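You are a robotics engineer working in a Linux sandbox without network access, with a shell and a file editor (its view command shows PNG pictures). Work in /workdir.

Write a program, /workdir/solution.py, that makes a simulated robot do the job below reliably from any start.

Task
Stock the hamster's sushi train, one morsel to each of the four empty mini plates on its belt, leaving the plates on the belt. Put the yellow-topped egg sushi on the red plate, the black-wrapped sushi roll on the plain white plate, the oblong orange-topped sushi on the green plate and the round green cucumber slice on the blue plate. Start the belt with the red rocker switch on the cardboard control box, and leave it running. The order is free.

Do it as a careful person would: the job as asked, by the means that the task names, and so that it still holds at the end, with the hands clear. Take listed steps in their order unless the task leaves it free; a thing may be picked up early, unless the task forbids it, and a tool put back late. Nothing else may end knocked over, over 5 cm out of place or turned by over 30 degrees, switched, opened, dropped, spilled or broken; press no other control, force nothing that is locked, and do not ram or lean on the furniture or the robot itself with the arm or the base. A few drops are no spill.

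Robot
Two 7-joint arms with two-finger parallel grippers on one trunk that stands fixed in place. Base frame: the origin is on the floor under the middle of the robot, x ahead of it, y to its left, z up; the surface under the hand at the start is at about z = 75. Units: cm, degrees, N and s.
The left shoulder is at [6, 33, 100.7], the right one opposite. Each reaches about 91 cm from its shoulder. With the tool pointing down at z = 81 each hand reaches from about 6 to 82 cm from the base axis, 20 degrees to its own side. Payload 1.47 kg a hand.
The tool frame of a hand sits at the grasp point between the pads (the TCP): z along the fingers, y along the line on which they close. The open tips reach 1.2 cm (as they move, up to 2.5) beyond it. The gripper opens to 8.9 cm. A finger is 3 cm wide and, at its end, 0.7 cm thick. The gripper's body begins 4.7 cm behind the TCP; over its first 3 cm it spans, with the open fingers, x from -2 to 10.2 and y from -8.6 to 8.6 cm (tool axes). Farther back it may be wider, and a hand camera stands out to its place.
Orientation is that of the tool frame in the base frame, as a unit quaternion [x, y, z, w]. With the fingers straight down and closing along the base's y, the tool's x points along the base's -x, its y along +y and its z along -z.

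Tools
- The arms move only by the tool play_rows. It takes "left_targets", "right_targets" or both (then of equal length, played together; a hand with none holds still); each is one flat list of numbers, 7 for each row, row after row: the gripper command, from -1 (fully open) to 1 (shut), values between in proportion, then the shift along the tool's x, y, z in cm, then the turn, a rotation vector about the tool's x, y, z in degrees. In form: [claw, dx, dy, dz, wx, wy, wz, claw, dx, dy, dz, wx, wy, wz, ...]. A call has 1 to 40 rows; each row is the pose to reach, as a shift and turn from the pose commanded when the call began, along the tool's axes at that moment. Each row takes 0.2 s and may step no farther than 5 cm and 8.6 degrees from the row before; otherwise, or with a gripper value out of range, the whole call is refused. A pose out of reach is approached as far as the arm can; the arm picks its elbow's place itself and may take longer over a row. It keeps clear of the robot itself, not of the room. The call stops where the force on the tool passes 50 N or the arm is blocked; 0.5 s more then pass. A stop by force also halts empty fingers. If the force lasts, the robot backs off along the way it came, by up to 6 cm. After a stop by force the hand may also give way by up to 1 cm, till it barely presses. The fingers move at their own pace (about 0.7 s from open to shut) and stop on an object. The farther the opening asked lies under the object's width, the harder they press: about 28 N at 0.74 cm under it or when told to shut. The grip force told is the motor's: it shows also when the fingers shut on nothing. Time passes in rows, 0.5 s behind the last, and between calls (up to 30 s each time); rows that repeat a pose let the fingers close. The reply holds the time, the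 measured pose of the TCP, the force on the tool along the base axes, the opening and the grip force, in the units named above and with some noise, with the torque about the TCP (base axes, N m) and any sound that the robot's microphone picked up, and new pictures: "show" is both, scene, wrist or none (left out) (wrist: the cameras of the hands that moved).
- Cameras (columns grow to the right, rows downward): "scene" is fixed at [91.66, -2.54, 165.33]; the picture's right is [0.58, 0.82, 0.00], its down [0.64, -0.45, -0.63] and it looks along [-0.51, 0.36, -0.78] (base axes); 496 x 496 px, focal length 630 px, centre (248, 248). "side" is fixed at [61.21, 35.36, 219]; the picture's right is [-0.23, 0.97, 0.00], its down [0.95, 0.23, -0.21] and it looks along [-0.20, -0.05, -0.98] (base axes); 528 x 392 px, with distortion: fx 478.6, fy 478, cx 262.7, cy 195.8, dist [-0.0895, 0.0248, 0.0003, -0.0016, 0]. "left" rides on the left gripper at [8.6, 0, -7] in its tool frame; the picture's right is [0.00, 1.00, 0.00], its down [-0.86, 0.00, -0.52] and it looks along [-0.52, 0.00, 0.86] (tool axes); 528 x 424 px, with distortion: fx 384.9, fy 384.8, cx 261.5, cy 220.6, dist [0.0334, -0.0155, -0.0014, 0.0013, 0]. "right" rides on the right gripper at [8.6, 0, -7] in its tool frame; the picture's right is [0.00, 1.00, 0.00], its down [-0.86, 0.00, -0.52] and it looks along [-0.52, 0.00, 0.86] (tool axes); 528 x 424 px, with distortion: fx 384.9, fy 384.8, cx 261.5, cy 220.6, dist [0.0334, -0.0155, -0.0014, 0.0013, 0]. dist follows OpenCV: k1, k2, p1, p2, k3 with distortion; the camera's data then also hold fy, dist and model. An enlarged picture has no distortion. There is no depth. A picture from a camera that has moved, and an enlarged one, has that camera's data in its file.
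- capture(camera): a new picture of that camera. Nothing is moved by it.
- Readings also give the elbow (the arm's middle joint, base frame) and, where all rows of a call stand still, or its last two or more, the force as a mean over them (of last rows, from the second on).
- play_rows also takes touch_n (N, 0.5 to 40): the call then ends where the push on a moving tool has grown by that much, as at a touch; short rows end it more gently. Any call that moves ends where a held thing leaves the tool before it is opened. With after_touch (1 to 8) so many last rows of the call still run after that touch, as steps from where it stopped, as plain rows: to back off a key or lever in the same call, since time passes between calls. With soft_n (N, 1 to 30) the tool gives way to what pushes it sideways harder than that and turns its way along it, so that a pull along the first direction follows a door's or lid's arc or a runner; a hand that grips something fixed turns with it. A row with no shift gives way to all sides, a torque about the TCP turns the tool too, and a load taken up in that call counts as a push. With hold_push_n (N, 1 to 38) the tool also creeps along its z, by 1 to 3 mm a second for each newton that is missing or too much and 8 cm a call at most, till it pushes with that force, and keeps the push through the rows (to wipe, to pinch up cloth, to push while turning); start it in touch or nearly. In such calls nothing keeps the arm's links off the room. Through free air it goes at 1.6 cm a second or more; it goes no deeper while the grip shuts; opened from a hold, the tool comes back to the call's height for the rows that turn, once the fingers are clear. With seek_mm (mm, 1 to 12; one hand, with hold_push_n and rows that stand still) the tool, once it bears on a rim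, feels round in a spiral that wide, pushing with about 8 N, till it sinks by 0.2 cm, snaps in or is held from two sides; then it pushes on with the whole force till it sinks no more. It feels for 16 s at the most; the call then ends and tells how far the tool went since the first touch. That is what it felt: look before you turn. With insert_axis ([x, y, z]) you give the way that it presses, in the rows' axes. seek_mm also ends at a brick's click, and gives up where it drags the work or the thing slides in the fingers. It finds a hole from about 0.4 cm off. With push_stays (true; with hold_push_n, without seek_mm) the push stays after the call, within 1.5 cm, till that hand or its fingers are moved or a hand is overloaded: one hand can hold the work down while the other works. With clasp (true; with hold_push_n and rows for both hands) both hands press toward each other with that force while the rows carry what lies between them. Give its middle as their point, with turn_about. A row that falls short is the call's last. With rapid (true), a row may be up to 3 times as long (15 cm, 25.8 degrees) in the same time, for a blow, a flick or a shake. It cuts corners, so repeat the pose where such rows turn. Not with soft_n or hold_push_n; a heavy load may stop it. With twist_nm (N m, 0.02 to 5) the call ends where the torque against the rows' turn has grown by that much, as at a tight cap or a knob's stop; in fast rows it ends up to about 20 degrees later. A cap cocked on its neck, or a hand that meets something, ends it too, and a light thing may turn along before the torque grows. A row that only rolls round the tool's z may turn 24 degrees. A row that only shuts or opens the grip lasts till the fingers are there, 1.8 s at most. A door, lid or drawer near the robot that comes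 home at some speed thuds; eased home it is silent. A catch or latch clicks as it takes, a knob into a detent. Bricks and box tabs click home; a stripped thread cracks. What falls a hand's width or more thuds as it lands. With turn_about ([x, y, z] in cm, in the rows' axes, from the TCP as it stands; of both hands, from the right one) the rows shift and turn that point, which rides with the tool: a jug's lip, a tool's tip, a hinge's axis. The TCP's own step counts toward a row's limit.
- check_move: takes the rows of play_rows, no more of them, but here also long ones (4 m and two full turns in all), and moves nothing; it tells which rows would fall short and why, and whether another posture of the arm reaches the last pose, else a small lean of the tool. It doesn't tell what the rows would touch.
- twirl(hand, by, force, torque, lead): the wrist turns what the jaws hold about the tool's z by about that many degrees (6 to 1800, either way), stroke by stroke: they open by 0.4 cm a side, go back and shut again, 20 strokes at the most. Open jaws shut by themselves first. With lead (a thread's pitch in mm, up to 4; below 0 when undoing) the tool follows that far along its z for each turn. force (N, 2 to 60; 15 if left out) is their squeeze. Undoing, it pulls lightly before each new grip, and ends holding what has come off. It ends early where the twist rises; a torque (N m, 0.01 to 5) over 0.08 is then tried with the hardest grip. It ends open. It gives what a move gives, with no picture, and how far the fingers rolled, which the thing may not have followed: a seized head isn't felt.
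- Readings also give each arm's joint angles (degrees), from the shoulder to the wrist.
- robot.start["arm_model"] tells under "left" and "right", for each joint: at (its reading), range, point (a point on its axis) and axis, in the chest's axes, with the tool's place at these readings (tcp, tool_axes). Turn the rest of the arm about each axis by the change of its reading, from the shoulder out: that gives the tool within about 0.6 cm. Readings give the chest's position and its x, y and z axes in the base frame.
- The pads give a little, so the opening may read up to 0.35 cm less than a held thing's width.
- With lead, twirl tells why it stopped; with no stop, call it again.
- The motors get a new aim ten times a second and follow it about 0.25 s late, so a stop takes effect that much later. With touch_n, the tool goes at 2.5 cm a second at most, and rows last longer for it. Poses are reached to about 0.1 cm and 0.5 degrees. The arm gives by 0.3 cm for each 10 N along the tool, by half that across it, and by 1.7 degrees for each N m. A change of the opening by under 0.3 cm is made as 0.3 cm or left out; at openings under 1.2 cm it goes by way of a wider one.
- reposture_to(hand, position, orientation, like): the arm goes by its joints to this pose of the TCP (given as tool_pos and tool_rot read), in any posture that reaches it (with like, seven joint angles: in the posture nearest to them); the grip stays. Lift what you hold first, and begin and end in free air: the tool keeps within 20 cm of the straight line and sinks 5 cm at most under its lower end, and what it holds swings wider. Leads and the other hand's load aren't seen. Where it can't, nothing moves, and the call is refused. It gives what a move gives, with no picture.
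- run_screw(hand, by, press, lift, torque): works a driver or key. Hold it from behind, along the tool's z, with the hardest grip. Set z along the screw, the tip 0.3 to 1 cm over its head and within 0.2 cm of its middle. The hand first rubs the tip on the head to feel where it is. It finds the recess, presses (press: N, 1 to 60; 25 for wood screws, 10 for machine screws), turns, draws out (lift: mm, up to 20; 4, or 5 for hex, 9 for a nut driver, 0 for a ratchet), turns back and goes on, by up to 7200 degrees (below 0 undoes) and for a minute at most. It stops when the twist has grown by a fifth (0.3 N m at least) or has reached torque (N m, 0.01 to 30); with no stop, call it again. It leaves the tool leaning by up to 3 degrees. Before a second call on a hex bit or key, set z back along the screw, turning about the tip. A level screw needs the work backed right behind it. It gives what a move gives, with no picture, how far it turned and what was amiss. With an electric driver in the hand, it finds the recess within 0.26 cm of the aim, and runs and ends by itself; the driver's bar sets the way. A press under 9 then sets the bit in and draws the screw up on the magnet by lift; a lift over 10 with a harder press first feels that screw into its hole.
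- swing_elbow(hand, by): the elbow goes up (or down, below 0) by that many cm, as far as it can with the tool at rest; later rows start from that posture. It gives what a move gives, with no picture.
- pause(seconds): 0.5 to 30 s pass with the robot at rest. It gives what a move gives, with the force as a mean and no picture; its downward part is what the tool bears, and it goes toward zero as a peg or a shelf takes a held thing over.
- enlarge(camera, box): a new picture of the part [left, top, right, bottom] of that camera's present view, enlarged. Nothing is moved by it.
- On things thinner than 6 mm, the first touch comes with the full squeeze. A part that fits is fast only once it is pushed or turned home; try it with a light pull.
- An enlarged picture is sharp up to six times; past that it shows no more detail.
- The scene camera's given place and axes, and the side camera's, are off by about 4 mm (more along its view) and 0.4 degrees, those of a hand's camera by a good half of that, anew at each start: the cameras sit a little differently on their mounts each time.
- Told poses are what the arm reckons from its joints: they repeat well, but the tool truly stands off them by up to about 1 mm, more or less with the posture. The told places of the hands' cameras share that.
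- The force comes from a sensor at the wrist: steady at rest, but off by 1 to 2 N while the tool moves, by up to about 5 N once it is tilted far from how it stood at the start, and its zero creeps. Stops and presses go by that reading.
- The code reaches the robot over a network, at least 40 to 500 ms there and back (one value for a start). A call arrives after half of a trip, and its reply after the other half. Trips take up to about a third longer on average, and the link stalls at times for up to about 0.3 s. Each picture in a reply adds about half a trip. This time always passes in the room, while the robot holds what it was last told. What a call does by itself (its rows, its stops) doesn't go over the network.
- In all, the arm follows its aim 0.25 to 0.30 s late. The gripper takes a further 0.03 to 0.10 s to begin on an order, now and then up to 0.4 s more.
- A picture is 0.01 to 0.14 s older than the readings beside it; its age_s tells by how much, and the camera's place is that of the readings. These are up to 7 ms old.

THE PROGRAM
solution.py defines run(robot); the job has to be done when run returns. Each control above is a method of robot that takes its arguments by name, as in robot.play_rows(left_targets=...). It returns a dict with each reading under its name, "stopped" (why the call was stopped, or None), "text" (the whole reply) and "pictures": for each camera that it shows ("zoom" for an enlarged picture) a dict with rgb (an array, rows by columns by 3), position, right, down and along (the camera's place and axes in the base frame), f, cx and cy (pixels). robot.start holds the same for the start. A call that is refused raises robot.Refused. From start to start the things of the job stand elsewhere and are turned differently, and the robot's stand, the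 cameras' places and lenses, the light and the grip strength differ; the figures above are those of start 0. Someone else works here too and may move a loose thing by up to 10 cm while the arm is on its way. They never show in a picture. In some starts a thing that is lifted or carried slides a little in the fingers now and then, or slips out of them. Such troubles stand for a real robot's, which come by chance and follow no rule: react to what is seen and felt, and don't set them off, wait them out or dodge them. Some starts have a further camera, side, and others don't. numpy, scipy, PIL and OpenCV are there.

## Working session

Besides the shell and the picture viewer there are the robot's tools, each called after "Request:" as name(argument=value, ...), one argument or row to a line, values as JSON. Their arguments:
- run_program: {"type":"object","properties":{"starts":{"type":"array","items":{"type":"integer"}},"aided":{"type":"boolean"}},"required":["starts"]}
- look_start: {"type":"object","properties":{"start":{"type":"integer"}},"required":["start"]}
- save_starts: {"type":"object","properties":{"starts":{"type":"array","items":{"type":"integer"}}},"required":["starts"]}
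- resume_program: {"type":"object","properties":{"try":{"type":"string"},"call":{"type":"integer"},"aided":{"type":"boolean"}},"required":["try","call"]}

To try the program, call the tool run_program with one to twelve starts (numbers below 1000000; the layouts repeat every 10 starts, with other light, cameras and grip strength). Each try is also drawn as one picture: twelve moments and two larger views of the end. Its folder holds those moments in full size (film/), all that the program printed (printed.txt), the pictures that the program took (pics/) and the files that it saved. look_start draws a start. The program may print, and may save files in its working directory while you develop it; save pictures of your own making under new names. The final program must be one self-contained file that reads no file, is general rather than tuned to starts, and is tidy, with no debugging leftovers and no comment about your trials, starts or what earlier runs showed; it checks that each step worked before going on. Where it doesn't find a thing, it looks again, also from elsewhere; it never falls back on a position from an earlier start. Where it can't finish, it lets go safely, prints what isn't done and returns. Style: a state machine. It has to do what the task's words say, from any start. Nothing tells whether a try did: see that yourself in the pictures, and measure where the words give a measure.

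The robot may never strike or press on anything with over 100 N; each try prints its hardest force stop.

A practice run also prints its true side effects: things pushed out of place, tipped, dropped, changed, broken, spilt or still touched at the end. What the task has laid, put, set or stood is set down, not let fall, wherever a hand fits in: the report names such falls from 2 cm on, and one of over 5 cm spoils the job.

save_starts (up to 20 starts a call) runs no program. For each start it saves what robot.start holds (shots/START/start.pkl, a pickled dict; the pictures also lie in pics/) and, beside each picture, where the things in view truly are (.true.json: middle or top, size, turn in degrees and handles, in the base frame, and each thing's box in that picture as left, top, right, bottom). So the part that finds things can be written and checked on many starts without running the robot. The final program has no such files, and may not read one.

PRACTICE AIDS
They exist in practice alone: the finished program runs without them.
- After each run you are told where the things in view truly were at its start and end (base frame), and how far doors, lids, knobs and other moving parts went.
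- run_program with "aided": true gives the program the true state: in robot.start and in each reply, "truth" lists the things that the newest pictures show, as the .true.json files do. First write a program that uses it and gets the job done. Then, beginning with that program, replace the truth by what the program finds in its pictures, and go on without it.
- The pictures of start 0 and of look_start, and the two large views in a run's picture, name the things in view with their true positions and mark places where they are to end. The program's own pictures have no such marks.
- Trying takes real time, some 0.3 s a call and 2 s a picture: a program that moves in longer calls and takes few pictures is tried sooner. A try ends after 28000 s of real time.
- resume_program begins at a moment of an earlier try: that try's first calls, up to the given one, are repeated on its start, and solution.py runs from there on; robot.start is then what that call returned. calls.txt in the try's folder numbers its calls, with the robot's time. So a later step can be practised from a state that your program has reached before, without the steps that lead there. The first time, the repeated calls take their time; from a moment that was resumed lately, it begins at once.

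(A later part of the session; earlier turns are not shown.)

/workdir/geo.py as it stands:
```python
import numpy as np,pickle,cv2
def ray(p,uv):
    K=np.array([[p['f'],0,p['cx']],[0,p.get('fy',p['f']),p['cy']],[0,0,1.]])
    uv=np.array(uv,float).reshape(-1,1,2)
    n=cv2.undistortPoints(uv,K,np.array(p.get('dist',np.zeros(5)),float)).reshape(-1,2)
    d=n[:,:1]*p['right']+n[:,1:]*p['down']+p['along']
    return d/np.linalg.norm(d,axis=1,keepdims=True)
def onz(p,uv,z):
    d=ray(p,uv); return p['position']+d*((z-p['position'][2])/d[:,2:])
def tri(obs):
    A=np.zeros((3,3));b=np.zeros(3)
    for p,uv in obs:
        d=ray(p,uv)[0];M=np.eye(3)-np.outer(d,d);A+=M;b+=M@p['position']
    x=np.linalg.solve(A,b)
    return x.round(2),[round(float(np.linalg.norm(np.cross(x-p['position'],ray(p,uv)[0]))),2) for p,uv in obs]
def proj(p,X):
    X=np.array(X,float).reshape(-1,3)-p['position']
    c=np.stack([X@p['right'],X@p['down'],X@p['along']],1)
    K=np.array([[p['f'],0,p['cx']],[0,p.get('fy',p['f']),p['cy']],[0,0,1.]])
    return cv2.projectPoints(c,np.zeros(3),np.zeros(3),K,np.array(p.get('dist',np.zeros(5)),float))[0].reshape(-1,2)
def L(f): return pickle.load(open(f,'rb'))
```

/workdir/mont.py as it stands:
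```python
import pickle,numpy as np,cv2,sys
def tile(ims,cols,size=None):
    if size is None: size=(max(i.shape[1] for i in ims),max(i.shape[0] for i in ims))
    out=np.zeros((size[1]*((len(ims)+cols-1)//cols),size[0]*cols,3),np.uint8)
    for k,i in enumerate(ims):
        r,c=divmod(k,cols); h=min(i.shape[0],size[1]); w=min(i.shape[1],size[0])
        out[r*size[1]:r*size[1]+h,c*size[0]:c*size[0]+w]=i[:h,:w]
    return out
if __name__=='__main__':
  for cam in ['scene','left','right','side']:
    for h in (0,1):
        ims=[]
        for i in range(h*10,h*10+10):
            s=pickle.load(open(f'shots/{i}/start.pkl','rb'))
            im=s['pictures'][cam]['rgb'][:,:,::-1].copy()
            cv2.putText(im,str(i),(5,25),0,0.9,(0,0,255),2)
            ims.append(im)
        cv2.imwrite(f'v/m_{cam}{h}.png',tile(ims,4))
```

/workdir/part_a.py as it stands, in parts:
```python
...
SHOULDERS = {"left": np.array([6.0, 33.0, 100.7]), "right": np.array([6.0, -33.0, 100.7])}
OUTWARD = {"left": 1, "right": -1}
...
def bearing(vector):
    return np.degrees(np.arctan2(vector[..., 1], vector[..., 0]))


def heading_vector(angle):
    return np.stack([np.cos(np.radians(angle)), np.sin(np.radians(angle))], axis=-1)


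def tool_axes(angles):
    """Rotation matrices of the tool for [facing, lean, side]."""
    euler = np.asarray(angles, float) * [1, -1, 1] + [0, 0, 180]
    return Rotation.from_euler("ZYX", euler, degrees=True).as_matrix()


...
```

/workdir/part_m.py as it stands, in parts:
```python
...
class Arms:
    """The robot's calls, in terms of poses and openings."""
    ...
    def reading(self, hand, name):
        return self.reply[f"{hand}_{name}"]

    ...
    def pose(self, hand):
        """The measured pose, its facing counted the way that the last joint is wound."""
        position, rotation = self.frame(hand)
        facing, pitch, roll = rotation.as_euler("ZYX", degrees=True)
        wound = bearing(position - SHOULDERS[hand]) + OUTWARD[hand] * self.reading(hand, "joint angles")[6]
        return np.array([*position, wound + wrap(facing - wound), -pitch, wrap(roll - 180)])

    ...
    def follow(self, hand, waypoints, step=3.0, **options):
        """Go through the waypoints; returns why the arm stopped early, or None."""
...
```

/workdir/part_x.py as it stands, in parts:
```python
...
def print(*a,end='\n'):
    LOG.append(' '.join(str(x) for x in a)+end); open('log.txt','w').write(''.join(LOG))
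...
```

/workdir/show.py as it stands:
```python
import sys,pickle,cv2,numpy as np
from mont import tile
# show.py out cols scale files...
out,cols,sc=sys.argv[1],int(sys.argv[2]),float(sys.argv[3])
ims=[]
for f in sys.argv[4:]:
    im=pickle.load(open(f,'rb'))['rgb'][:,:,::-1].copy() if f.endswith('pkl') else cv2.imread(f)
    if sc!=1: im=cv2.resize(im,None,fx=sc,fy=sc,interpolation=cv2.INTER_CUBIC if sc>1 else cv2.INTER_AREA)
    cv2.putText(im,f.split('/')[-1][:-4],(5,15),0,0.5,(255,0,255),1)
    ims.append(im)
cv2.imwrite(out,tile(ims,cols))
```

View /workdir/v/a.png

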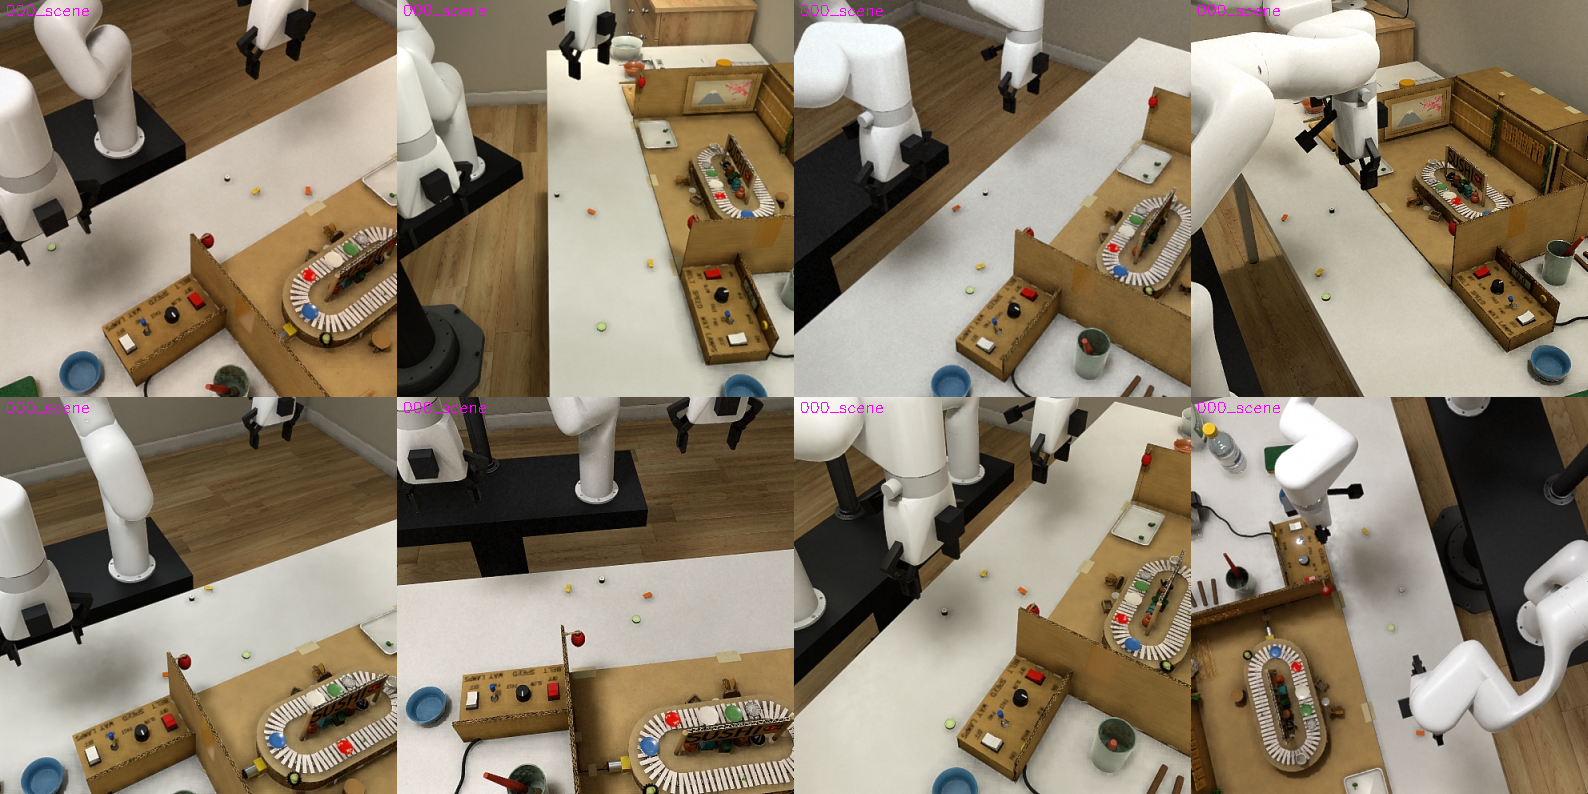

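```bash
cd /workdir; python3 show.py v/a.png 4 0.75 runs/007_start{11,13,14,15,17,18}/02_belt.pkl runs/007_start{11,13,14,15,17,18}/03_table.pkl; python3 - <<'E'
from geo import *
p=L('runs/007_start11/04_egg_look.pkl'); print({k:(v if k not in('rgb',) else v.shape) for k,v in p.items() if k not in ('truth','state')}); 
p=L('runs/007_start11/02_belt.pkl')
for t in p['truth']: print(t)
E
```

```text
{'position': array([67.85, 38.12, 94.24]), 'right': array([-0.714 , -0.7001,  0.0013]), 'down': array([-0.7   ,  0.7139,  0.0174]), 'along': array([-0.0132,  0.0115, -0.9998]), 'f': 909.9, 'cx': 264.2, 'cy': 230.1, 'age_s': 0.136, 'rgb': (425, 528, 3)}
{'name': 'egg mini sushi', 'centre': [67.8, 38.0, 75.5], 'size': [2.1, 1.1, 1.1], 'yaw': 134.0, 'tilt': 0, 'foot_top_z': [75.0, 76.1]}
{'name': 'red mini plate', 'centre': [70.9, 62.7, 80.8], 'size': [2.7, 2.6, 0.4], 'yaw': -166.0, 'tilt': 0, 'foot_top_z': [80.6, 81.0]}
{'name': 'mini sushi roll', 'centre': [35.4, 41.5, 75.5], 'size': [1.4, 1.4, 1.1], 'yaw': 166.0, 'tilt': 0, 'foot_top_z': [75.0, 76.1]}
{'name': 'white mini plate', 'centre': [68.1, 66.0, 80.8], 'size': [3.5, 3.3, 0.4], 'yaw': -45.0, 'tilt': 0, 'foot_top_z': [80.6, 81.0]}
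{'name': 'carrot mini sushi', 'centre': [46.9, 42.2, 75.5], 'size': [2.1, 1.1, 1.1], 'yaw': 11.0, 'tilt': 0, 'foot_top_z': [75.0, 76.1]}
{'name': 'green mini plate', 'centre': [65.1, 69.3, 80.8], 'size': [3.1, 2.9, 0.4], 'yaw': -45.0, 'tilt': 0, 'foot_top_z': [80.6, 81.0]}
{'name': 'cucumber slice', 'centre': [69.2, 18.9, 75.2], 'size': [1.9, 1.9, 0.5], 'yaw': -3.0, 'tilt': 0, 'foot_top_z': [75.0, 75.5]}
{'name': 'blue mini plate', 'centre': [78.9, 60.8, 80.8], 'size': [3.1, 2.9, 0.4], 'yaw': -45.0, 'tilt': 0, 'foot_top_z': [80.6, 81.0]}
{'name': 'belt switch', 'centre': [80.8, 41.0, 79.8], 'moves': 'turns', 'axis': [-0.71, 0.71, 0.0], 'pivot': [80.9, 41.0, 79.6], 'now': -11.0, 'shut_open': [-11.0, 11.0]}
{'name': 'mini cask ornament', 'centre': [68.5, 72.1, 81.5], 'size': [2.4, 2.7, 2.8], 'yaw': -57.0, 'tilt': 0, 'foot_top_z': [80.1, 82.9]}
{'name': 'mini bonsai ornament', 'centre': [70.8, 70.3, 81.8], 'size': [1.8, 3.3, 3.4], 'yaw': -51.0, 'tilt': 0, 'foot_top_z': [80.1, 83.5]}
{'name': 'mini pagoda ornament', 'centre': [72.5, 68.1, 82.0], 'size': [2.2, 2.2, 3.8], 'yaw': -50.0, 'tilt': 0, 'foot_top_z': [80.1, 83.9]}
{'name': 'dried chicken shred', 'centre': [62.3, 71.6, 80.9], 'size': [1.8, 0.8, 0.3], 'yaw': 3.0, 'tilt': 0, 'foot_top_z': [80.8, 81.0]}
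{'name': 'chequered mini plate', 'centre': [62.3, 71.6, 80.8], 'size': [2.8, 2.6, 0.4], 'yaw': -25.0, 'tilt': 0, 'foot_top_z': [80.6, 81.0]}
{'name': 'mini teapot ornament', 'centre': [66.3, 74.3, 81.8], 'size': [2.5, 3.3, 3.4], 'yaw': -67.0, 'tilt': 0, 'foot_top_z': [80.1, 83.5]}
{'name': 'mini gourd ornament', 'centre': [74.6, 66.1, 81.9], 'size': [2.4, 2.4, 3.6], 'yaw': -45.0, 'tilt': 0, 'foot_top_z': [80.1, 83.6]}
```

View /workdir/v/a.png

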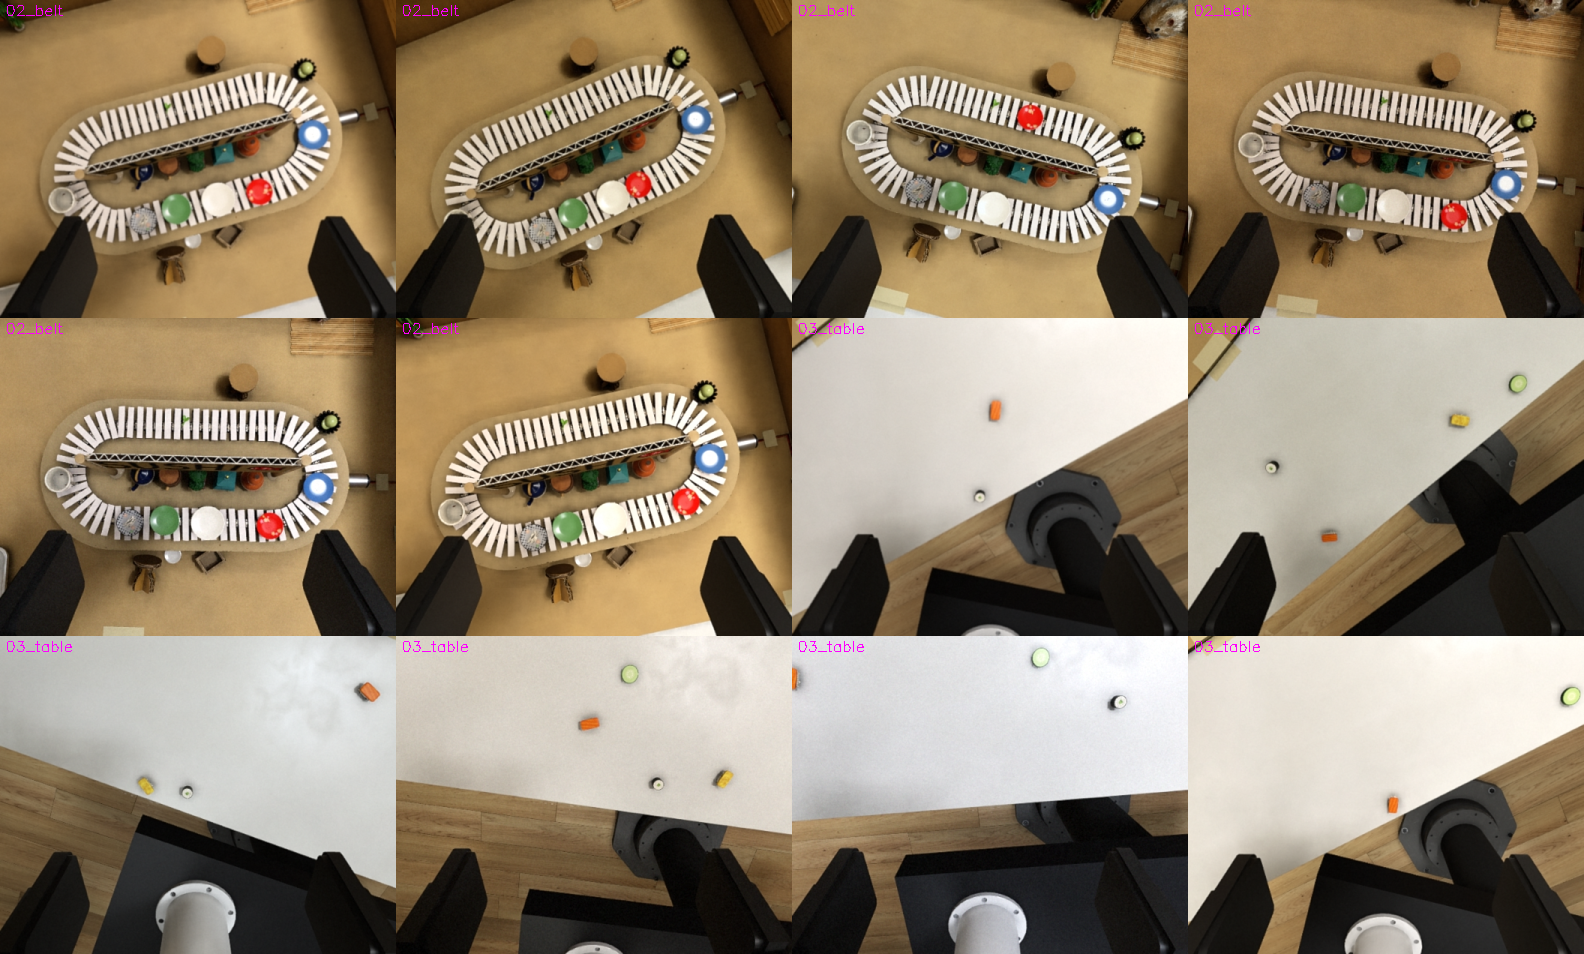

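```bash
cd /workdir; python3 show.py v/a.png 10 0.33 $(ls runs/007_start{11,14,17}/*.pkl | grep -E "look|near|lift|plate|placed")
```

```text
(no output)
```

View /workdir/v/a.png

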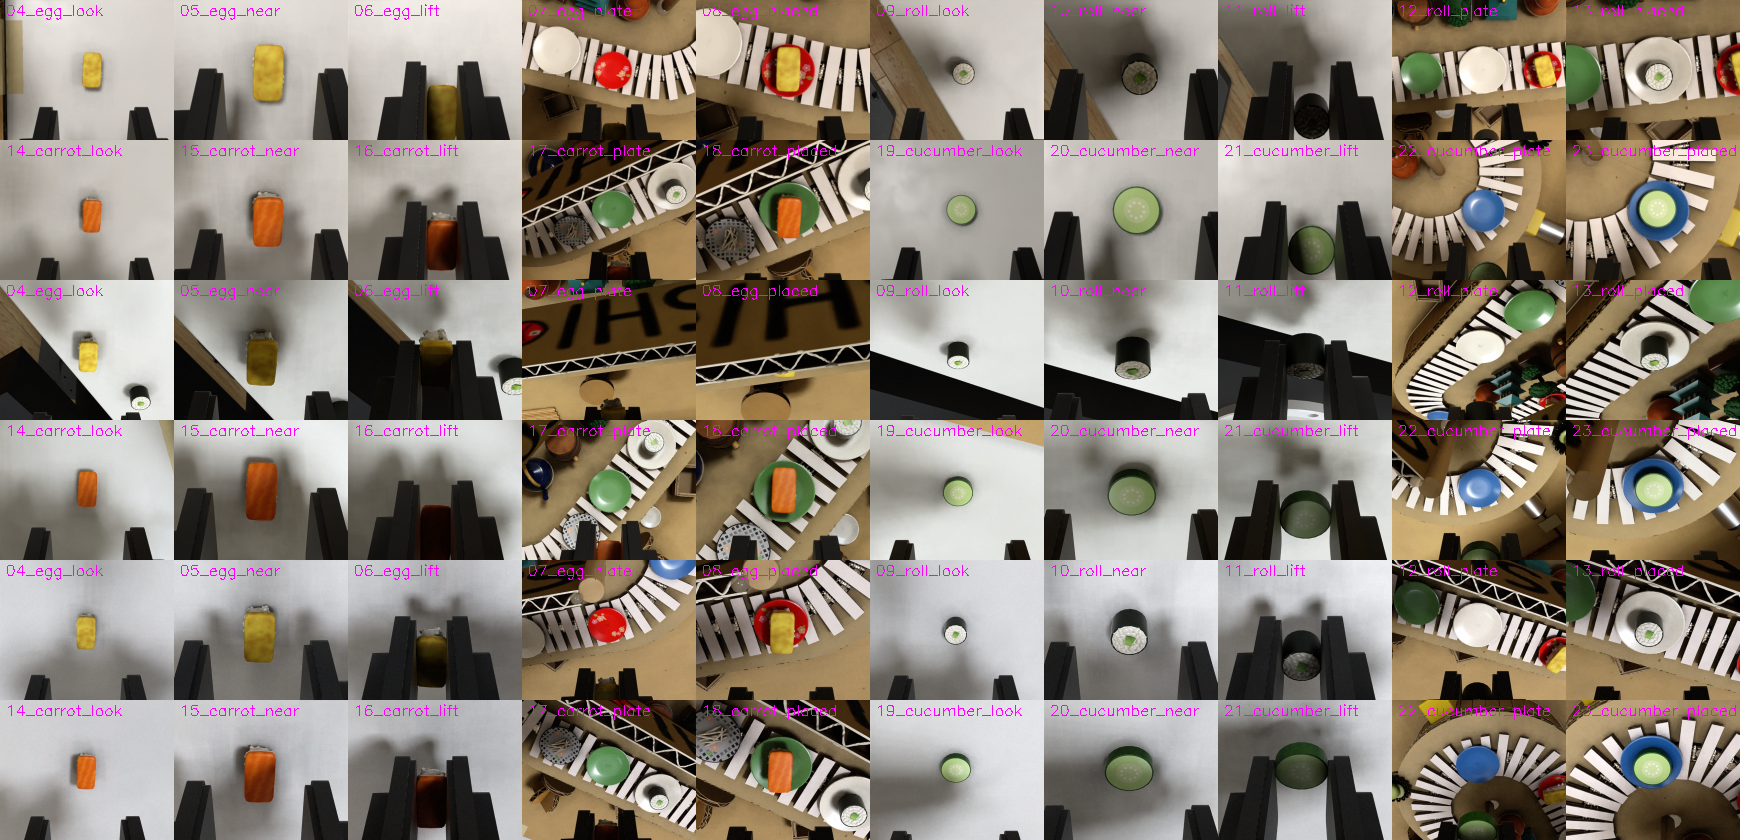

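```bash
cd /workdir; cat runs/007_start13/log.txt; head -c 1500 runs/007_start13/calls.txt; python3 - <<'E'
from geo import *
import glob
for s in (11,13,14,15,17,18):
    p=L(f'runs/007_start{s}/01_scene.pkl')['state']; print(s,p['left_joint angles'],p['left_elbow'],p['right_joint angles'],p['right_elbow'])
s=L('shots/0/start.pkl'); print(s['arm_model']['left'])
E
cat part_x0.py
```

```text
  go left False None zmax 110.0 [-34. -19. -34. 110. -10.  85.  10.] [0.0, 32.42, 129.9] left hand would fall short: row 28, 29, 30, 31, 32, 33, 34, 35, 36, 37, 38, 39, 40 (row 28: the arm would meet the robot's body; short by 0.6 cm and 137.0 degrees; another posture of the arm reaches the last pose)
  go right False None zmax 110.0 [  1. -34. -55. 109. -28.  92.  26.] [-7.8, -37.51, 126.69] right hand would fall short: row 28, 29, 30, 31, 32, 33, 34, 35, 36, 37, 38, 39, 40 (row 28: the arm would meet the robot's body; short by 0.6 cm and 144.0 degrees; another posture of the arm reaches the last pose)
egg left cost 4.4 [-140.   35.   -0.] cl 4.1 [ 0. 35.  0.] cl 1.2 True
  touch dz 0.00 True [0.1, -0.5, -1.1] grip 1.12 [0.3, 0.9] lift None 1.12 1.5
  go left True None zmax 89.7 [ 71.  56. -53.  81.  34.  32.  19.] [18.49, 9.91, 114.69] 
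  carried 1.12 0.7 [71.1, -4.4, 87.3] 0 expect [71.  -4.4 87.3]
  placed None [0.1 0.  0.6] 5 plate [0. 0.]
roll right cost 6.7 [-0. 20. -0.] cl 7.6 [50. 20.  0.] cl 0.4 True
  touch dz -0.00 True [0.2, -0.3, 0.4] grip 1.34 [1.0, 0.7] lift None 1.34 0.5
  go right True None zmax 90.5 [ -5.  53.  45.  67. -31.  53. -14.] [31.9, -31.61, 115.19] 
  carried 1.34 0.1 [73.2, -3.5, 88.1] 0 expect [73.3 -3.4 88.1]
  placed None [ 0.  -0.1  0.5] 0 plate [0. 0.]
carrot left cost 5.2 [52. 25.  0.] cl 19.0 [ 0. 25.  0.] cl 0.9 True
  go left False the arm fell short zmax 110.0 [ 104.  118. -135.  161.   55.  114.    2.] [2.7, 5.29, 90.29] left hand would fall short: row 25, 26, 27, 28, 29, 30, 31, 32, 33, 34, 35, 36, 37, 38 (row 25: the arm would meet the robot's body; short by 1.9 cm and 1.0 degrees; another posture of the arm reaches the last pose)
  touch dz 16.29 True [0.0, 0.3, 0.1] grip 0.99 [0.2, 0.0] grip 0.99 [0.0, 0.1] grip 0.99 [0.1, 0.0] grip 0.99 [0.0, 0.1] grip 0.99 [0.1, 0.1] lift None 0.99 0.1
  go left False the arm fell short zmax 96.3 [ 106.  118. -129.  158.   63.  113.    4.] [2.19, 5.61, 89.8] left hand would fall short: row 5, 6, 7, 8 (row 5: the arm would meet the robot's body; short by 2.0 cm and 1.0 degrees; another posture of the arm reaches the last pose)
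1 0.1 s check_move
2 6.7 s play_rows
3 10.7 s play_rows
4 10.7 s check_move
5 17.3 s play_rows
6 21.3 s play_rows
7 21.4 s capture
8 21.5 s check_move
9 30.0 s play_rows
10 32.6 s play_rows
11 32.7 s capture
12 32.8 s check_move
13 37.6 s play_rows
14 37.6 s capture
15 39.0 s play_rows
16 39.1 s check_move
17 45.4 s play_rows
18 45.5 s enlarge
19 46.5 s play_rows
20 46.5 s enlarge
21 47.7 s play_rows
22 49.5 s play_rows
23 50.2 s play_rows
24 51.2 s play_rows
25 52.0 s play_rows
26 53.0 s pause
27 54.0 s play_rows
28 54.1 s enlarge
29 54.2 s check_move
30 60.4 s play_rows
31 60.5 s enlarge
32 62.0 s play_rows
33 63.8 s play_rows
34 64.8 s play_rows
35 66.4 s play_rows
36 66.4 s enlarge
37 66.8 s check_move
38 75.3 s play_rows
39 78.3 s play_rows
40 79.5 s play_rows
41 79.6 s check_move
42 88.1 s play_rows
43 90.9 s play_rows
44 91.0 s enlarge
45 92.0 s play_rows
46 92.1 s enlarge
47 93.3 s play_rows
48 95.4 s play_rows
49 96.2 s play_rows
50 97.2 s play_rows
51 98.1 s play_rows
52 99.2 s pause
53 100.2 s play_rows
54 100.2 s enlarge
55 100.4 s check_move
56 104.9 s play_rows
57 105.0 s enlarge
58 106.4 s play_rows
59 108.4 s play_rows
60 109.4 s play_rows
61 111.3 s play_rows
62 111.4 s enlarge
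63 111.7 s check_move
64 120.3 s play_rows
65 122.8 s play_rows
66 123.8 s play_rows
67 123.9 s check_move
68 130.0 s play_rows
69 130.1 s enlarge
70 130.9 s play_rows
71 130.9 s enlarge
72 131.7 s play_rows
73 133.1 s play_rows
74 133.9 s play_rows
75 134.9 s play_rows
76 135.9 s play11 [-54.5, -15.5, -17.3, 110.3, -4.5, 84.7, 4.3] [2.99, 31.4, 130.29] [-34.1, -18.6, -33.5, 110.4, -10.3, 85.2, 9.6] [0.09, -32.52, 129.89]
13 [-34.3, -18.7, -33.5, 110.5, -10.2, 85.4, 9.5] [0.0, 32.42, 129.9] [0.9, -34.0, -54.6, 109.1, -27.5, 91.8, 25.5] [-7.8, -37.51, 126.69]
14 [-62.5, -15.3, -10.4, 110.7, -3.0, 84.2, 2.7] [3.89, 31.02, 130.31] [-31.0, -19.2, -36.0, 110.1, -11.1, 85.5, 10.2] [-0.4, -32.7, 129.8]
15 [-54.4, -15.5, -17.3, 110.3, -4.6, 84.7, 4.3] [3.01, 31.52, 130.31] [-41.4, -17.1, -27.9, 110.3, -8.1, 85.0, 7.4] [1.31, -32.11, 130.1]
17 [-68.9, -14.7, -5.1, 110.2, -1.5, 84.5, 1.4] [4.7, 30.89, 130.4] [-49.6, -16.0, -21.1, 110.2, -5.9, 84.8, 5.5] [2.41, -31.7, 130.19]
18 [-29.8, -19.6, -37.0, 110.3, -11.5, 85.6, 10.6] [-0.7, 32.8, 129.69] [-33.2, -18.9, -34.3, 110.4, -10.5, 85.2, 9.7] [-0.09, -32.5, 129.77]
{'at': [-36.95, -22.43, 3.13, 119.64, 1.24, 82.74, 145.82], 'range': [[-175.0, 175.0], [-116.0, 118.0], [-175.0, 175.0], [-3.0, 181.0], [-175.0, 175.0], [-95.0, 178.0], [-175.0, 175.0]], 'point': [[6.0, 33.0, 0.0], [6.0, 33.0, 0.0], [-2.93, 26.28, 27.08], [1.11, 28.96, 29.08], [30.11, 48.48, 32.45], [30.11, 48.48, 32.45], [36.4, 52.75, 22.75]], 'axis': [[0.0, 0.0, -1.0], [-0.6011, 0.7992, 0.0], [0.3049, 0.2294, -0.9243], [-0.5599, 0.8283, 0.0208], [-0.8204, -0.5578, 0.1261], [-0.5623, 0.8269, -0.0007], [-0.0007, 0.0004, 1.0]], 'slides': [False, False, False, False, False, False, False], 'tcp': [36.41, 52.75, 7.78], 'tool_axes': [[-1.0, -0.0006, -0.0007], [-0.0006, 1.0, -0.0004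], [0.0007, -0.0004, -1.0]]}

import pickle
MORS={'egg':('egg mini sushi','red mini plate',1.11,1.1),'roll':('mini sushi roll','white mini plate',1.39,1.1),'carrot':('carrot mini sushi','green mini plate',1.11,1.1),'cucumber':('cucumber slice','blue mini plate',1.95,0.5)}
def grip_point(lean):
    lean=np.asarray(lean,float)
    corner=np.stack([-FINGER_HALF_WIDTH*np.sign(lean),0*lean,TIP+0*lean],-1)
    inward=np.stack([np.cos(np.radians(lean)),0*lean,np.sin(np.radians(lean))],-1)
    return corner+0.4*np.sign(lean)[...,None]*inward
def options(shop,hand,point,facings,lean,opening,obs,radius):
    az=bearing(point-SHOULDERS[hand]); f=az+wrap(np.array(facings,float)-az)
    ang=np.column_stack([f,0*f+lean,0*f]); P=poses_at(point,ang,grip_point(ang[:,1])); Q=backed_off(P,7)
    room=np.minimum(joint_room(hand,P),joint_room(hand,Q))
    cl=np.minimum(shop.clearance(P,opening,obs),shop.clearance(Q,opening,obs))
    see=shop.in_sight(Q[:,:3]+tool_axes(ang)@CAMERA_IN_TOOL,point+0.3*UP,radius,obs)
    cost=3*(1-room)+4*np.maximum(1.5-cl,0)+3*~see+np.abs(f-az)/200
    cost[(room<0)|(cl<0.35)]=np.inf
    k=np.argmin(cost); return cost[k],P[k],cl[k],see[k]
def run(robot):
    A=Arms(robot); T={}; n=[0]
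    def upd(r):
        for t in r.get('truth',[]): T[t['name']]=t
    upd(robot.start)
    def shot(cam,name,box=None):
        o=robot.capture(camera=cam) if box is None else robot.enlarge(camera=cam,box=box); upd(o)
        p=dict(o['pictures'][cam if box is None else 'zoom']); p['truth']=o.get('truth'); p['state']={k:v for k,v in A.reply.items() if k not in('pictures','text','arm_model','truth')}
        n[0]+=1; pickle.dump(p,open(f'{n[0]:02d}_{name}.pkl','wb'))
    t=T['belt switch']; hd=bearing(np.array(t['axis']))-90; shop=Shop(np.zeros(2),hd); shop.origin=np.array(t['centre'][:2])-shop.to_room([*SWITCH_AT,0])[:2]
    def park(h):
        az=OUTWARD[h]*75.; return np.array([*(SHOULDERS[h][:2]+40*heading_vector(az)),110,az,0,0])
    def go(h,goal,loaded=False,obs=None):
        r=plan_route(shop,h,A.pose(h),goal,A.asked_opening[h],shop.obstacles() if obs is None else obs,loaded)
        if r is None: print('NO ROUTE',A.pose(h).round(),goal.round()); r=[goal]
        ok=A.can_follow(h,r[1:] or r)
        s=A.follow(h,r[1:] or r,4.0)
        j=np.array(A.reading(h,'joint angles'))
        if s or not ok or abs(j[2])>25: print('  go',h,ok,s,'zmax %.1f'%max(p[2] for p in r),j.round())
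        return s
    for h in SHOULDERS: go(h,park(h))
    shot('scene','scene')
    cur=None
    def use(h):
        nonlocal cur
        if cur and cur!=h: go(cur,park(cur))
        cur=h
```

```bash
cd /workdir; cat > part_t.py <<'E'

LOG=[]
def print(*a,end='\n'):
    LOG.append(' '.join(str(x) for x in a)+end); open('log.txt','w').write(''.join(LOG))
np.set_printoptions(suppress=True)
def run(robot):
    A=Arms(robot)
    def J(h): return np.round(A.reading(h,'joint angles')).tolist(), A.reading(h,'elbow')[2]
    def park(h):
        az=OUTWARD[h]*75.; return np.array([*(SHOULDERS[h][:2]+40*heading_vector(az)),110,az,0,0])
    def swing(h,by):
        p=A.pose(h); t=A.reply['clock']; j=J(h)
        try: A.reply=robot.swing_elbow(hand=h,by=by)
        except robot.Refused as e: print('refused',e); return
        print('swing',h,by,j,'->',J(h),(A.pose(h)-p).round(2),'%.1fs'%(A.reply['clock']-t),A.reply['stopped'],A.reply['text'][:150].replace('\n','|'))
    def repo(h,P):
        t=A.reply['clock']; j=J(h); az=bearing(P-SHOULDERS[h])
        like=[-OUTWARD[h]*az,0,0,100,0,70,OUTWARD[h]*(P[3]-az)]
        try: A.reply=robot.reposture_to(hand=h,position=P[:3].tolist(),orientation=Rotation.from_matrix(tool_axes(P[3:])).as_quat().tolist(),like=like)
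        except robot.Refused as e: print('refused',e); return
        print('repo',h,j,'->',J(h),np.round(like),(A.pose(h)-P).round(2),'%.1fs'%(A.reply['clock']-t),A.reply['stopped'],A.reply['text'][:150].replace('\n','|'))
    repo('right',park('right'))
    A.follow('left',[park('left')],4.0); swing('left',20); swing('left',5)
    for P in ([71,-4,104,0,35,0],[40,15,100,-140,35,0],[71,-4,104,0,35,0],[33,20,100,52,25,0],[60,50,104,30,20,0]):
        A.follow('left',[np.array(P,float)],4.0); swing('left',20)
    repo('left',np.array([35,15,108,-150,35,0.])); repo('left',np.array([35,15,108,100,0,0.])); repo('left',park('left'))
E
cat part_a.py part_m.py part_t.py > solution.py
```

```text
(no output)
```

Request:
run_program(
  starts=[13],
  aided=true,
)

```text
start 13: the program crashed; ended at 0 s after 0 calls; force stops 0; side effects: none; picture: runs/008_start13/film.png
truly, at the start (base frame, cm): egg mini sushi middle [36.5, -7.8, 75.5], turned -140.0 degrees; red mini plate middle [75.0, -4.4, 80.8], turned 8.0 degrees; mini sushi roll middle [48.2, 13.6, 75.5], turned -73.0 degrees; white mini plate middle [74.8, -1.5, 80.8], turned -90.0 degrees; carrot mini sushi middle [36.0, 15.8, 75.5], turned -128.0 degrees; green mini plate middle [75.0, 3.0, 80.8], turned -90.0 degrees; cucumber slice middle [35.1, -15.3, 75.2], turned -147.0 degrees; blue mini plate middle [78.8, -12.8, 80.8], turned -90.0 degrees; belt switch middle [66.2, -28.2, 79.8], turned to -11.0 degrees (shut -11.0, open 11.0); speed dial middle [66.2, -33.7, 80.2], turned to 0.0 degrees (shut -120.0, open 120.0); direction lever middle [65.4, -39.0, 81.4], turned to -24.0 degrees (shut -24.0, open 24.0); lantern switch middle [66.2, -43.0, 79.8], turned to -11.0 degrees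 (shut -11.0, open 11.0); lap reset button middle [71.4, -41.6, 81.4], slid to -0.0 (shut 0.0, open 0.2); cardboard mini crate middle [70.4, -2.0, 76.3], turned -54.0 degrees; mini gourd ornament middle [79.5, -6.0, 81.9], turned -90.0 degrees; dusting brush middle [83.0, -34.8, 83.1], turned -91.0 degrees
truly, at the end (base frame, cm): egg mini sushi middle [36.5, -7.8, 75.5], turned -140.0 degrees; red mini plate middle [75.0, -4.4, 80.8], turned 8.0 degrees; mini sushi roll middle [48.2, 13.6, 75.5], turned -73.0 degrees; white mini plate middle [74.8, -1.5, 80.8], turned -90.0 degrees; carrot mini sushi middle [36.0, 15.8, 75.5], turned -128.0 degrees; green mini plate middle [75.0, 3.0, 80.8], turned -90.0 degrees; cucumber slice middle [35.1, -15.3, 75.2], turned -147.0 degrees; blue mini plate middle [78.8, -12.8, 80.8], turned -90.0 degrees; belt switch middle [66.2, -28.2, 79.8], turned to -11.0 degrees (shut -11.0, open 11.0); speed dial middle [66.2, -33.7, 80.2], turned to 0.0 degrees (shut -120.0, open 120.0); direction lever middle [65.4, -39.0, 81.4], turned to -24.0 degrees (shut -24.0, open 24.0); lantern switch middle [66.2, -43.0, 79.8], turned to -11.0 degrees (shut -11.0, open 11.0); lap reset button middle [71.4, -41.6, 81.4], slid to -0.0 (shut 0.0, open 0.2); cardboard mini crate middle [70.4, -2.0, 76.3], turned -54.0 degrees; mini gourd ornament middle [79.5, -6.0, 81.9], turned -90.0 degrees; dusting brush middle [83.0, -34.8, 83.1], turned -91.0 degrees
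truly, parts that move: belt switch turns from -11 (shut) to 11 (open) degrees: -11 at the start, -11 to -11 on the way, -11 at the end; speed dial turns from -120 (shut) to 120 (open) degrees: 0 at the start, 0 to 0 on the way, 0 at the end; direction lever turns from -24 (shut) to 24 (open) degrees: -24 at the start, -24 to -24 on the way, -24 at the end; lantern switch turns from -11 (shut) to 11 (open) degrees: -11 at the start, -11 to -11 on the way, -11 at the end; lap reset button slides from 0 (shut) to 2 (open) mm: -0 at the start, -0 to -0 on the way, -0 at the end
Traceback (most recent call last):
  File "solution.py", line 377, in run
    repo('right',park('right'))
    ~~~~^^^^^^^^^^^^^^^^^^^^^^^
  File "solution.py", line 372, in repo
    t=A.reply['clock']; j=J(h); az=bearing(P-SHOULDERS[h])
                                           ~^~~~~~~~~~~~~
ValueError: operands could not be broadcast together with shapes (6,) (3,)
```

```bash
cd /workdir; cat runs/008_start13/log.txt
```

```text
cat: runs/008_start13/log.txt: No such file or directory
```

```bash
cd /workdir; sed -i 's/az=bearing(P-SHOULDERS\[h\])/az=bearing(P[:3]-SHOULDERS[h])/' part_t.py; cat part_a.py part_m.py part_t.py > solution.py
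```

```text
(no output)
```

Request:
run_program(
  starts=[13],
  aided=true,
)

```text
start 13: the program ran to its end; ended at 60 s after 18 calls; force stops 0; side effects: none; picture: runs/009_start13/film.png
truly, at the start (base frame, cm): egg mini sushi middle [36.5, -7.8, 75.5], turned -140.0 degrees; red mini plate middle [75.0, -4.4, 80.8], turned 8.0 degrees; mini sushi roll middle [48.2, 13.6, 75.5], turned -73.0 degrees; white mini plate middle [74.8, -1.5, 80.8], turned -90.0 degrees; carrot mini sushi middle [36.0, 15.8, 75.5], turned -128.0 degrees; green mini plate middle [75.0, 3.0, 80.8], turned -90.0 degrees; cucumber slice middle [35.1, -15.3, 75.2], turned -147.0 degrees; blue mini plate middle [78.8, -12.8, 80.8], turned -90.0 degrees; belt switch middle [66.2, -28.2, 79.8], turned to -11.0 degrees (shut -11.0, open 11.0); speed dial middle [66.2, -33.7, 80.2], turned to 0.0 degrees (shut -120.0, open 120.0); direction lever middle [65.4, -39.0, 81.4], turned to -24.0 degrees (shut -24.0, open 24.0); lantern switch middle [66.2, -43.0, 79.8], turned to -11.0 degrees (shut -11.0, open 11.0); lap reset button middle [71.4, -41.6, 81.4], slid to -0.0 (shut 0.0, open 0.2); cardboard mini crate middle [70.4, -2.0, 76.3], turned -54.0 degrees; mini gourd ornament middle [79.5, -6.0, 81.9], turned -90.0 degrees; dusting brush middle [83.0, -34.8, 83.1], turned -91.0 degrees
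truly, at the end (base frame, cm): egg mini sushi middle [36.5, -7.8, 75.5], turned -140.0 degrees; red mini plate middle [75.0, -4.4, 80.8], turned 8.0 degrees; mini sushi roll middle [48.2, 13.6, 75.5], turned -73.0 degrees; white mini plate middle [74.8, -1.5, 80.8], turned -90.0 degrees; carrot mini sushi middle [36.0, 15.8, 75.5], turned -128.0 degrees; green mini plate middle [75.0, 3.0, 80.8], turned -90.0 degrees; cucumber slice middle [35.1, -15.3, 75.2], turned -147.0 degrees; blue mini plate middle [78.8, -12.8, 80.8], turned -90.0 degrees; belt switch middle [66.2, -28.2, 79.8], turned to -11.0 degrees (shut -11.0, open 11.0)
truly, parts that move: belt switch turns from -11 (shut) to 11 (open) degrees: -11 at the start, -11 to -11 on the way, -11 at the end; speed dial turns from -120 (shut) to 120 (open) degrees: 0 at the start, 0 to 0 on the way, 0 at the end; direction lever turns from -24 (shut) to 24 (open) degrees: -24 at the start, -24 to -24 on the way, -24 at the end; lantern switch turns from -11 (shut) to 11 (open) degrees: -11 at the start, -11 to -11 on the way, -11 at the end; lap reset button slides from 0 (shut) to 2 (open) mm: -0 at the start, -0 to -0 on the way, -0 at the end; tongs arm turns from 0 (shut) to 8 (open) degrees: -0 at the start, -0 to -0 on the way, -0 at the end
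```

```bash
cd /workdir; cat runs/009_start13/log.txt
```

```text
repo right ([118.0, -42.0, -84.0, 107.0, -43.0, 82.0, -135.0], 122.71) -> ([-75.0, -15.0, 0.0, 111.0, 0.0, 84.0, -0.0], 130.42) [-75.   0.   0. 100.   0.  70.  -0.] [-0.04 -0.    0.02  0.11 -0.    0.  ] 4.7s None clock: 4.7|left_tool_pos: [43.47, 15.82, 102.26]|left_tool_rot: [0.0, 1.0, 0.0, 0.0]|left_wrist_force: [0.2, -0.3, -0.4]|left_wrist_torque: [0.05, 0.0
swing left 20 ([-34.0, -19.0, -33.0, 110.0, -10.0, 85.0, 10.0], 129.9) -> ([-61.0, -16.0, -12.0, 111.0, -3.0, 84.0, 3.0], 130.29) [ 0.09 -0.02 -0.04 -0.32 -0.09  0.07] 1.3s None clock: 14.8|left_tool_pos: [16.32, 71.58, 110.07]|left_tool_rot: [0.794, 0.608, 0.0, 0.0]|left_wrist_force: [0.3, 0.0, 0.0]|left_wrist_torque: [0.01, 
swing left 5 ([-61.0, -16.0, -12.0, 111.0, -3.0, 84.0, 3.0], 130.29) -> ([-61.0, -16.0, -12.0, 111.0, -3.0, 84.0, 3.0], 130.29) [0.   0.   0.03 0.16 0.16 0.02] 0.9s None clock: 15.7|left_tool_pos: [16.32, 71.58, 110.1]|left_tool_rot: [0.793, 0.609, 0.001, -0.001]|left_wrist_force: [0.2, -0.4, 0.1]|left_wrist_torque: [0
swing left 20 ([-116.0, -44.0, 131.0, 69.0, 18.0, 48.0, 25.0], 119.41) -> ([-126.0, -38.0, 149.0, 70.0, -0.0, 46.0, 34.0], 120.91) [-0.02 -0.02  0.04  0.    0.    0.  ] 1.2s None clock: 23.0|left_tool_pos: [70.99, -3.93, 103.76]|left_tool_rot: [0.954, -0.003, 0.299, -0.002]|left_wrist_force: [0.9, 0.1, 1.7]|left_wrist_torque: [
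swing left 20 ([-122.0, 3.0, 134.0, 116.0, 26.0, 88.0, -133.0], 130.11) -> ([-122.0, 3.0, 134.0, 116.0, 26.0, 88.0, -133.0], 130.11) [ 0.    0.01  0.   -0.04  0.04  0.13] 0.8s None clock: 29.4|left_tool_pos: [39.91, 14.79, 99.92]|left_tool_rot: [-0.329, 0.895, -0.106, -0.283]|left_wrist_force: [-0.1, -0.7, -1.1]|left_wrist_torque
swing left 20 ([-112.0, -47.0, 123.0, 69.0, 26.0, 49.0, 21.0], 118.61) -> ([-127.0, -37.0, 152.0, 70.0, -3.0, 46.0, 36.0], 121.3) [ 0.    0.01  0.04 -0.04 -0.    0.13] 1.3s None clock: 36.3|left_tool_pos: [70.79, -4.22, 104.07]|left_tool_rot: [0.953, -0.002, 0.302, 0.0]|left_wrist_force: [1.0, 0.4, 2.1]|left_wrist_torque: [-0.
swing left 20 ([-102.0, 40.0, 154.0, 143.0, -40.0, 85.0, 118.0], 126.2) -> ([-109.0, 38.0, 159.0, 144.0, -37.0, 82.0, 115.0], 126.81) [-0.01  0.09 -0.02  0.    0.    0.  ] 1.0s None clock: 41.0|left_tool_pos: [33.13, 20.06, 100.0]|left_tool_rot: [0.877, 0.428, 0.194, -0.096]|left_wrist_force: [0.1, 0.5, 0.3]|left_wrist_torque: [-0
swing left 20 ([-92.0, 38.0, 96.0, 105.0, -53.0, 67.0, 47.0], 123.98) -> ([-84.0, 7.0, 70.0, 108.0, -15.0, 51.0, 23.0], 129.61) [ 0.01  0.07  0.07 -0.26 -0.07  0.19] 1.5s None clock: 46.0|left_tool_pos: [59.98, 49.94, 103.95]|left_tool_rot: [0.951, 0.255, 0.167, -0.043]|left_wrist_force: [0.0, 0.4, 1.0]|left_wrist_torque: [-
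repo left ([-84.0, 7.0, 70.0, 108.0, -15.0, 51.0, 23.0], 129.61) -> ([47.0, -11.0, -30.0, 111.0, 21.0, 102.0, -131.0], 130.31) [  32.    0.    0.  100.    0.   70. -118.] [-0.05 -0.01 -0.05  0.12  0.09  0.08] 4.5s None clock: 50.5|left_tool_pos: [34.95, 14.99, 107.95]|left_tool_rot: [-0.248, 0.921, -0.079, -0.291]|left_wrist_force: [-0.3, 0.0, -2.0]|left_wrist_torque
repo left ([47.0, -11.0, -30.0, 111.0, 21.0, 102.0, -131.0], 130.31) -> ([29.0, -27.0, 2.0, 124.0, 1.0, 83.0, 131.0], 129.2) [ 32.   0.   0. 100.   0.  70. 132.] [-0.02  0.03 -0.04  0.14  0.23 -0.1 ] 5.9s None clock: 56.4|left_tool_pos: [34.98, 15.03, 107.96]|left_tool_rot: [0.642, 0.767, 0.002, -0.001]|left_wrist_force: [0.3, 0.3, 0.1]|left_wrist_torque: [-
repo left ([29.0, -27.0, 2.0, 124.0, 1.0, 83.0, 131.0], 129.2) -> ([-75.0, -15.0, 0.0, 111.0, 0.0, 84.0, -0.0], 130.42) [-75.   0.   0. 100.   0.  70.   0.] [-0.03  0.02 -0.05 -0.11  0.02 -0.16] 3.4s None clock: 59.8|left_tool_pos: [16.32, 71.66, 109.95]|left_tool_rot: [0.794, 0.608, 0.001, 0.001]|left_wrist_force: [0.2, -0.1, 0.1]|left_wrist_torque: [0
```

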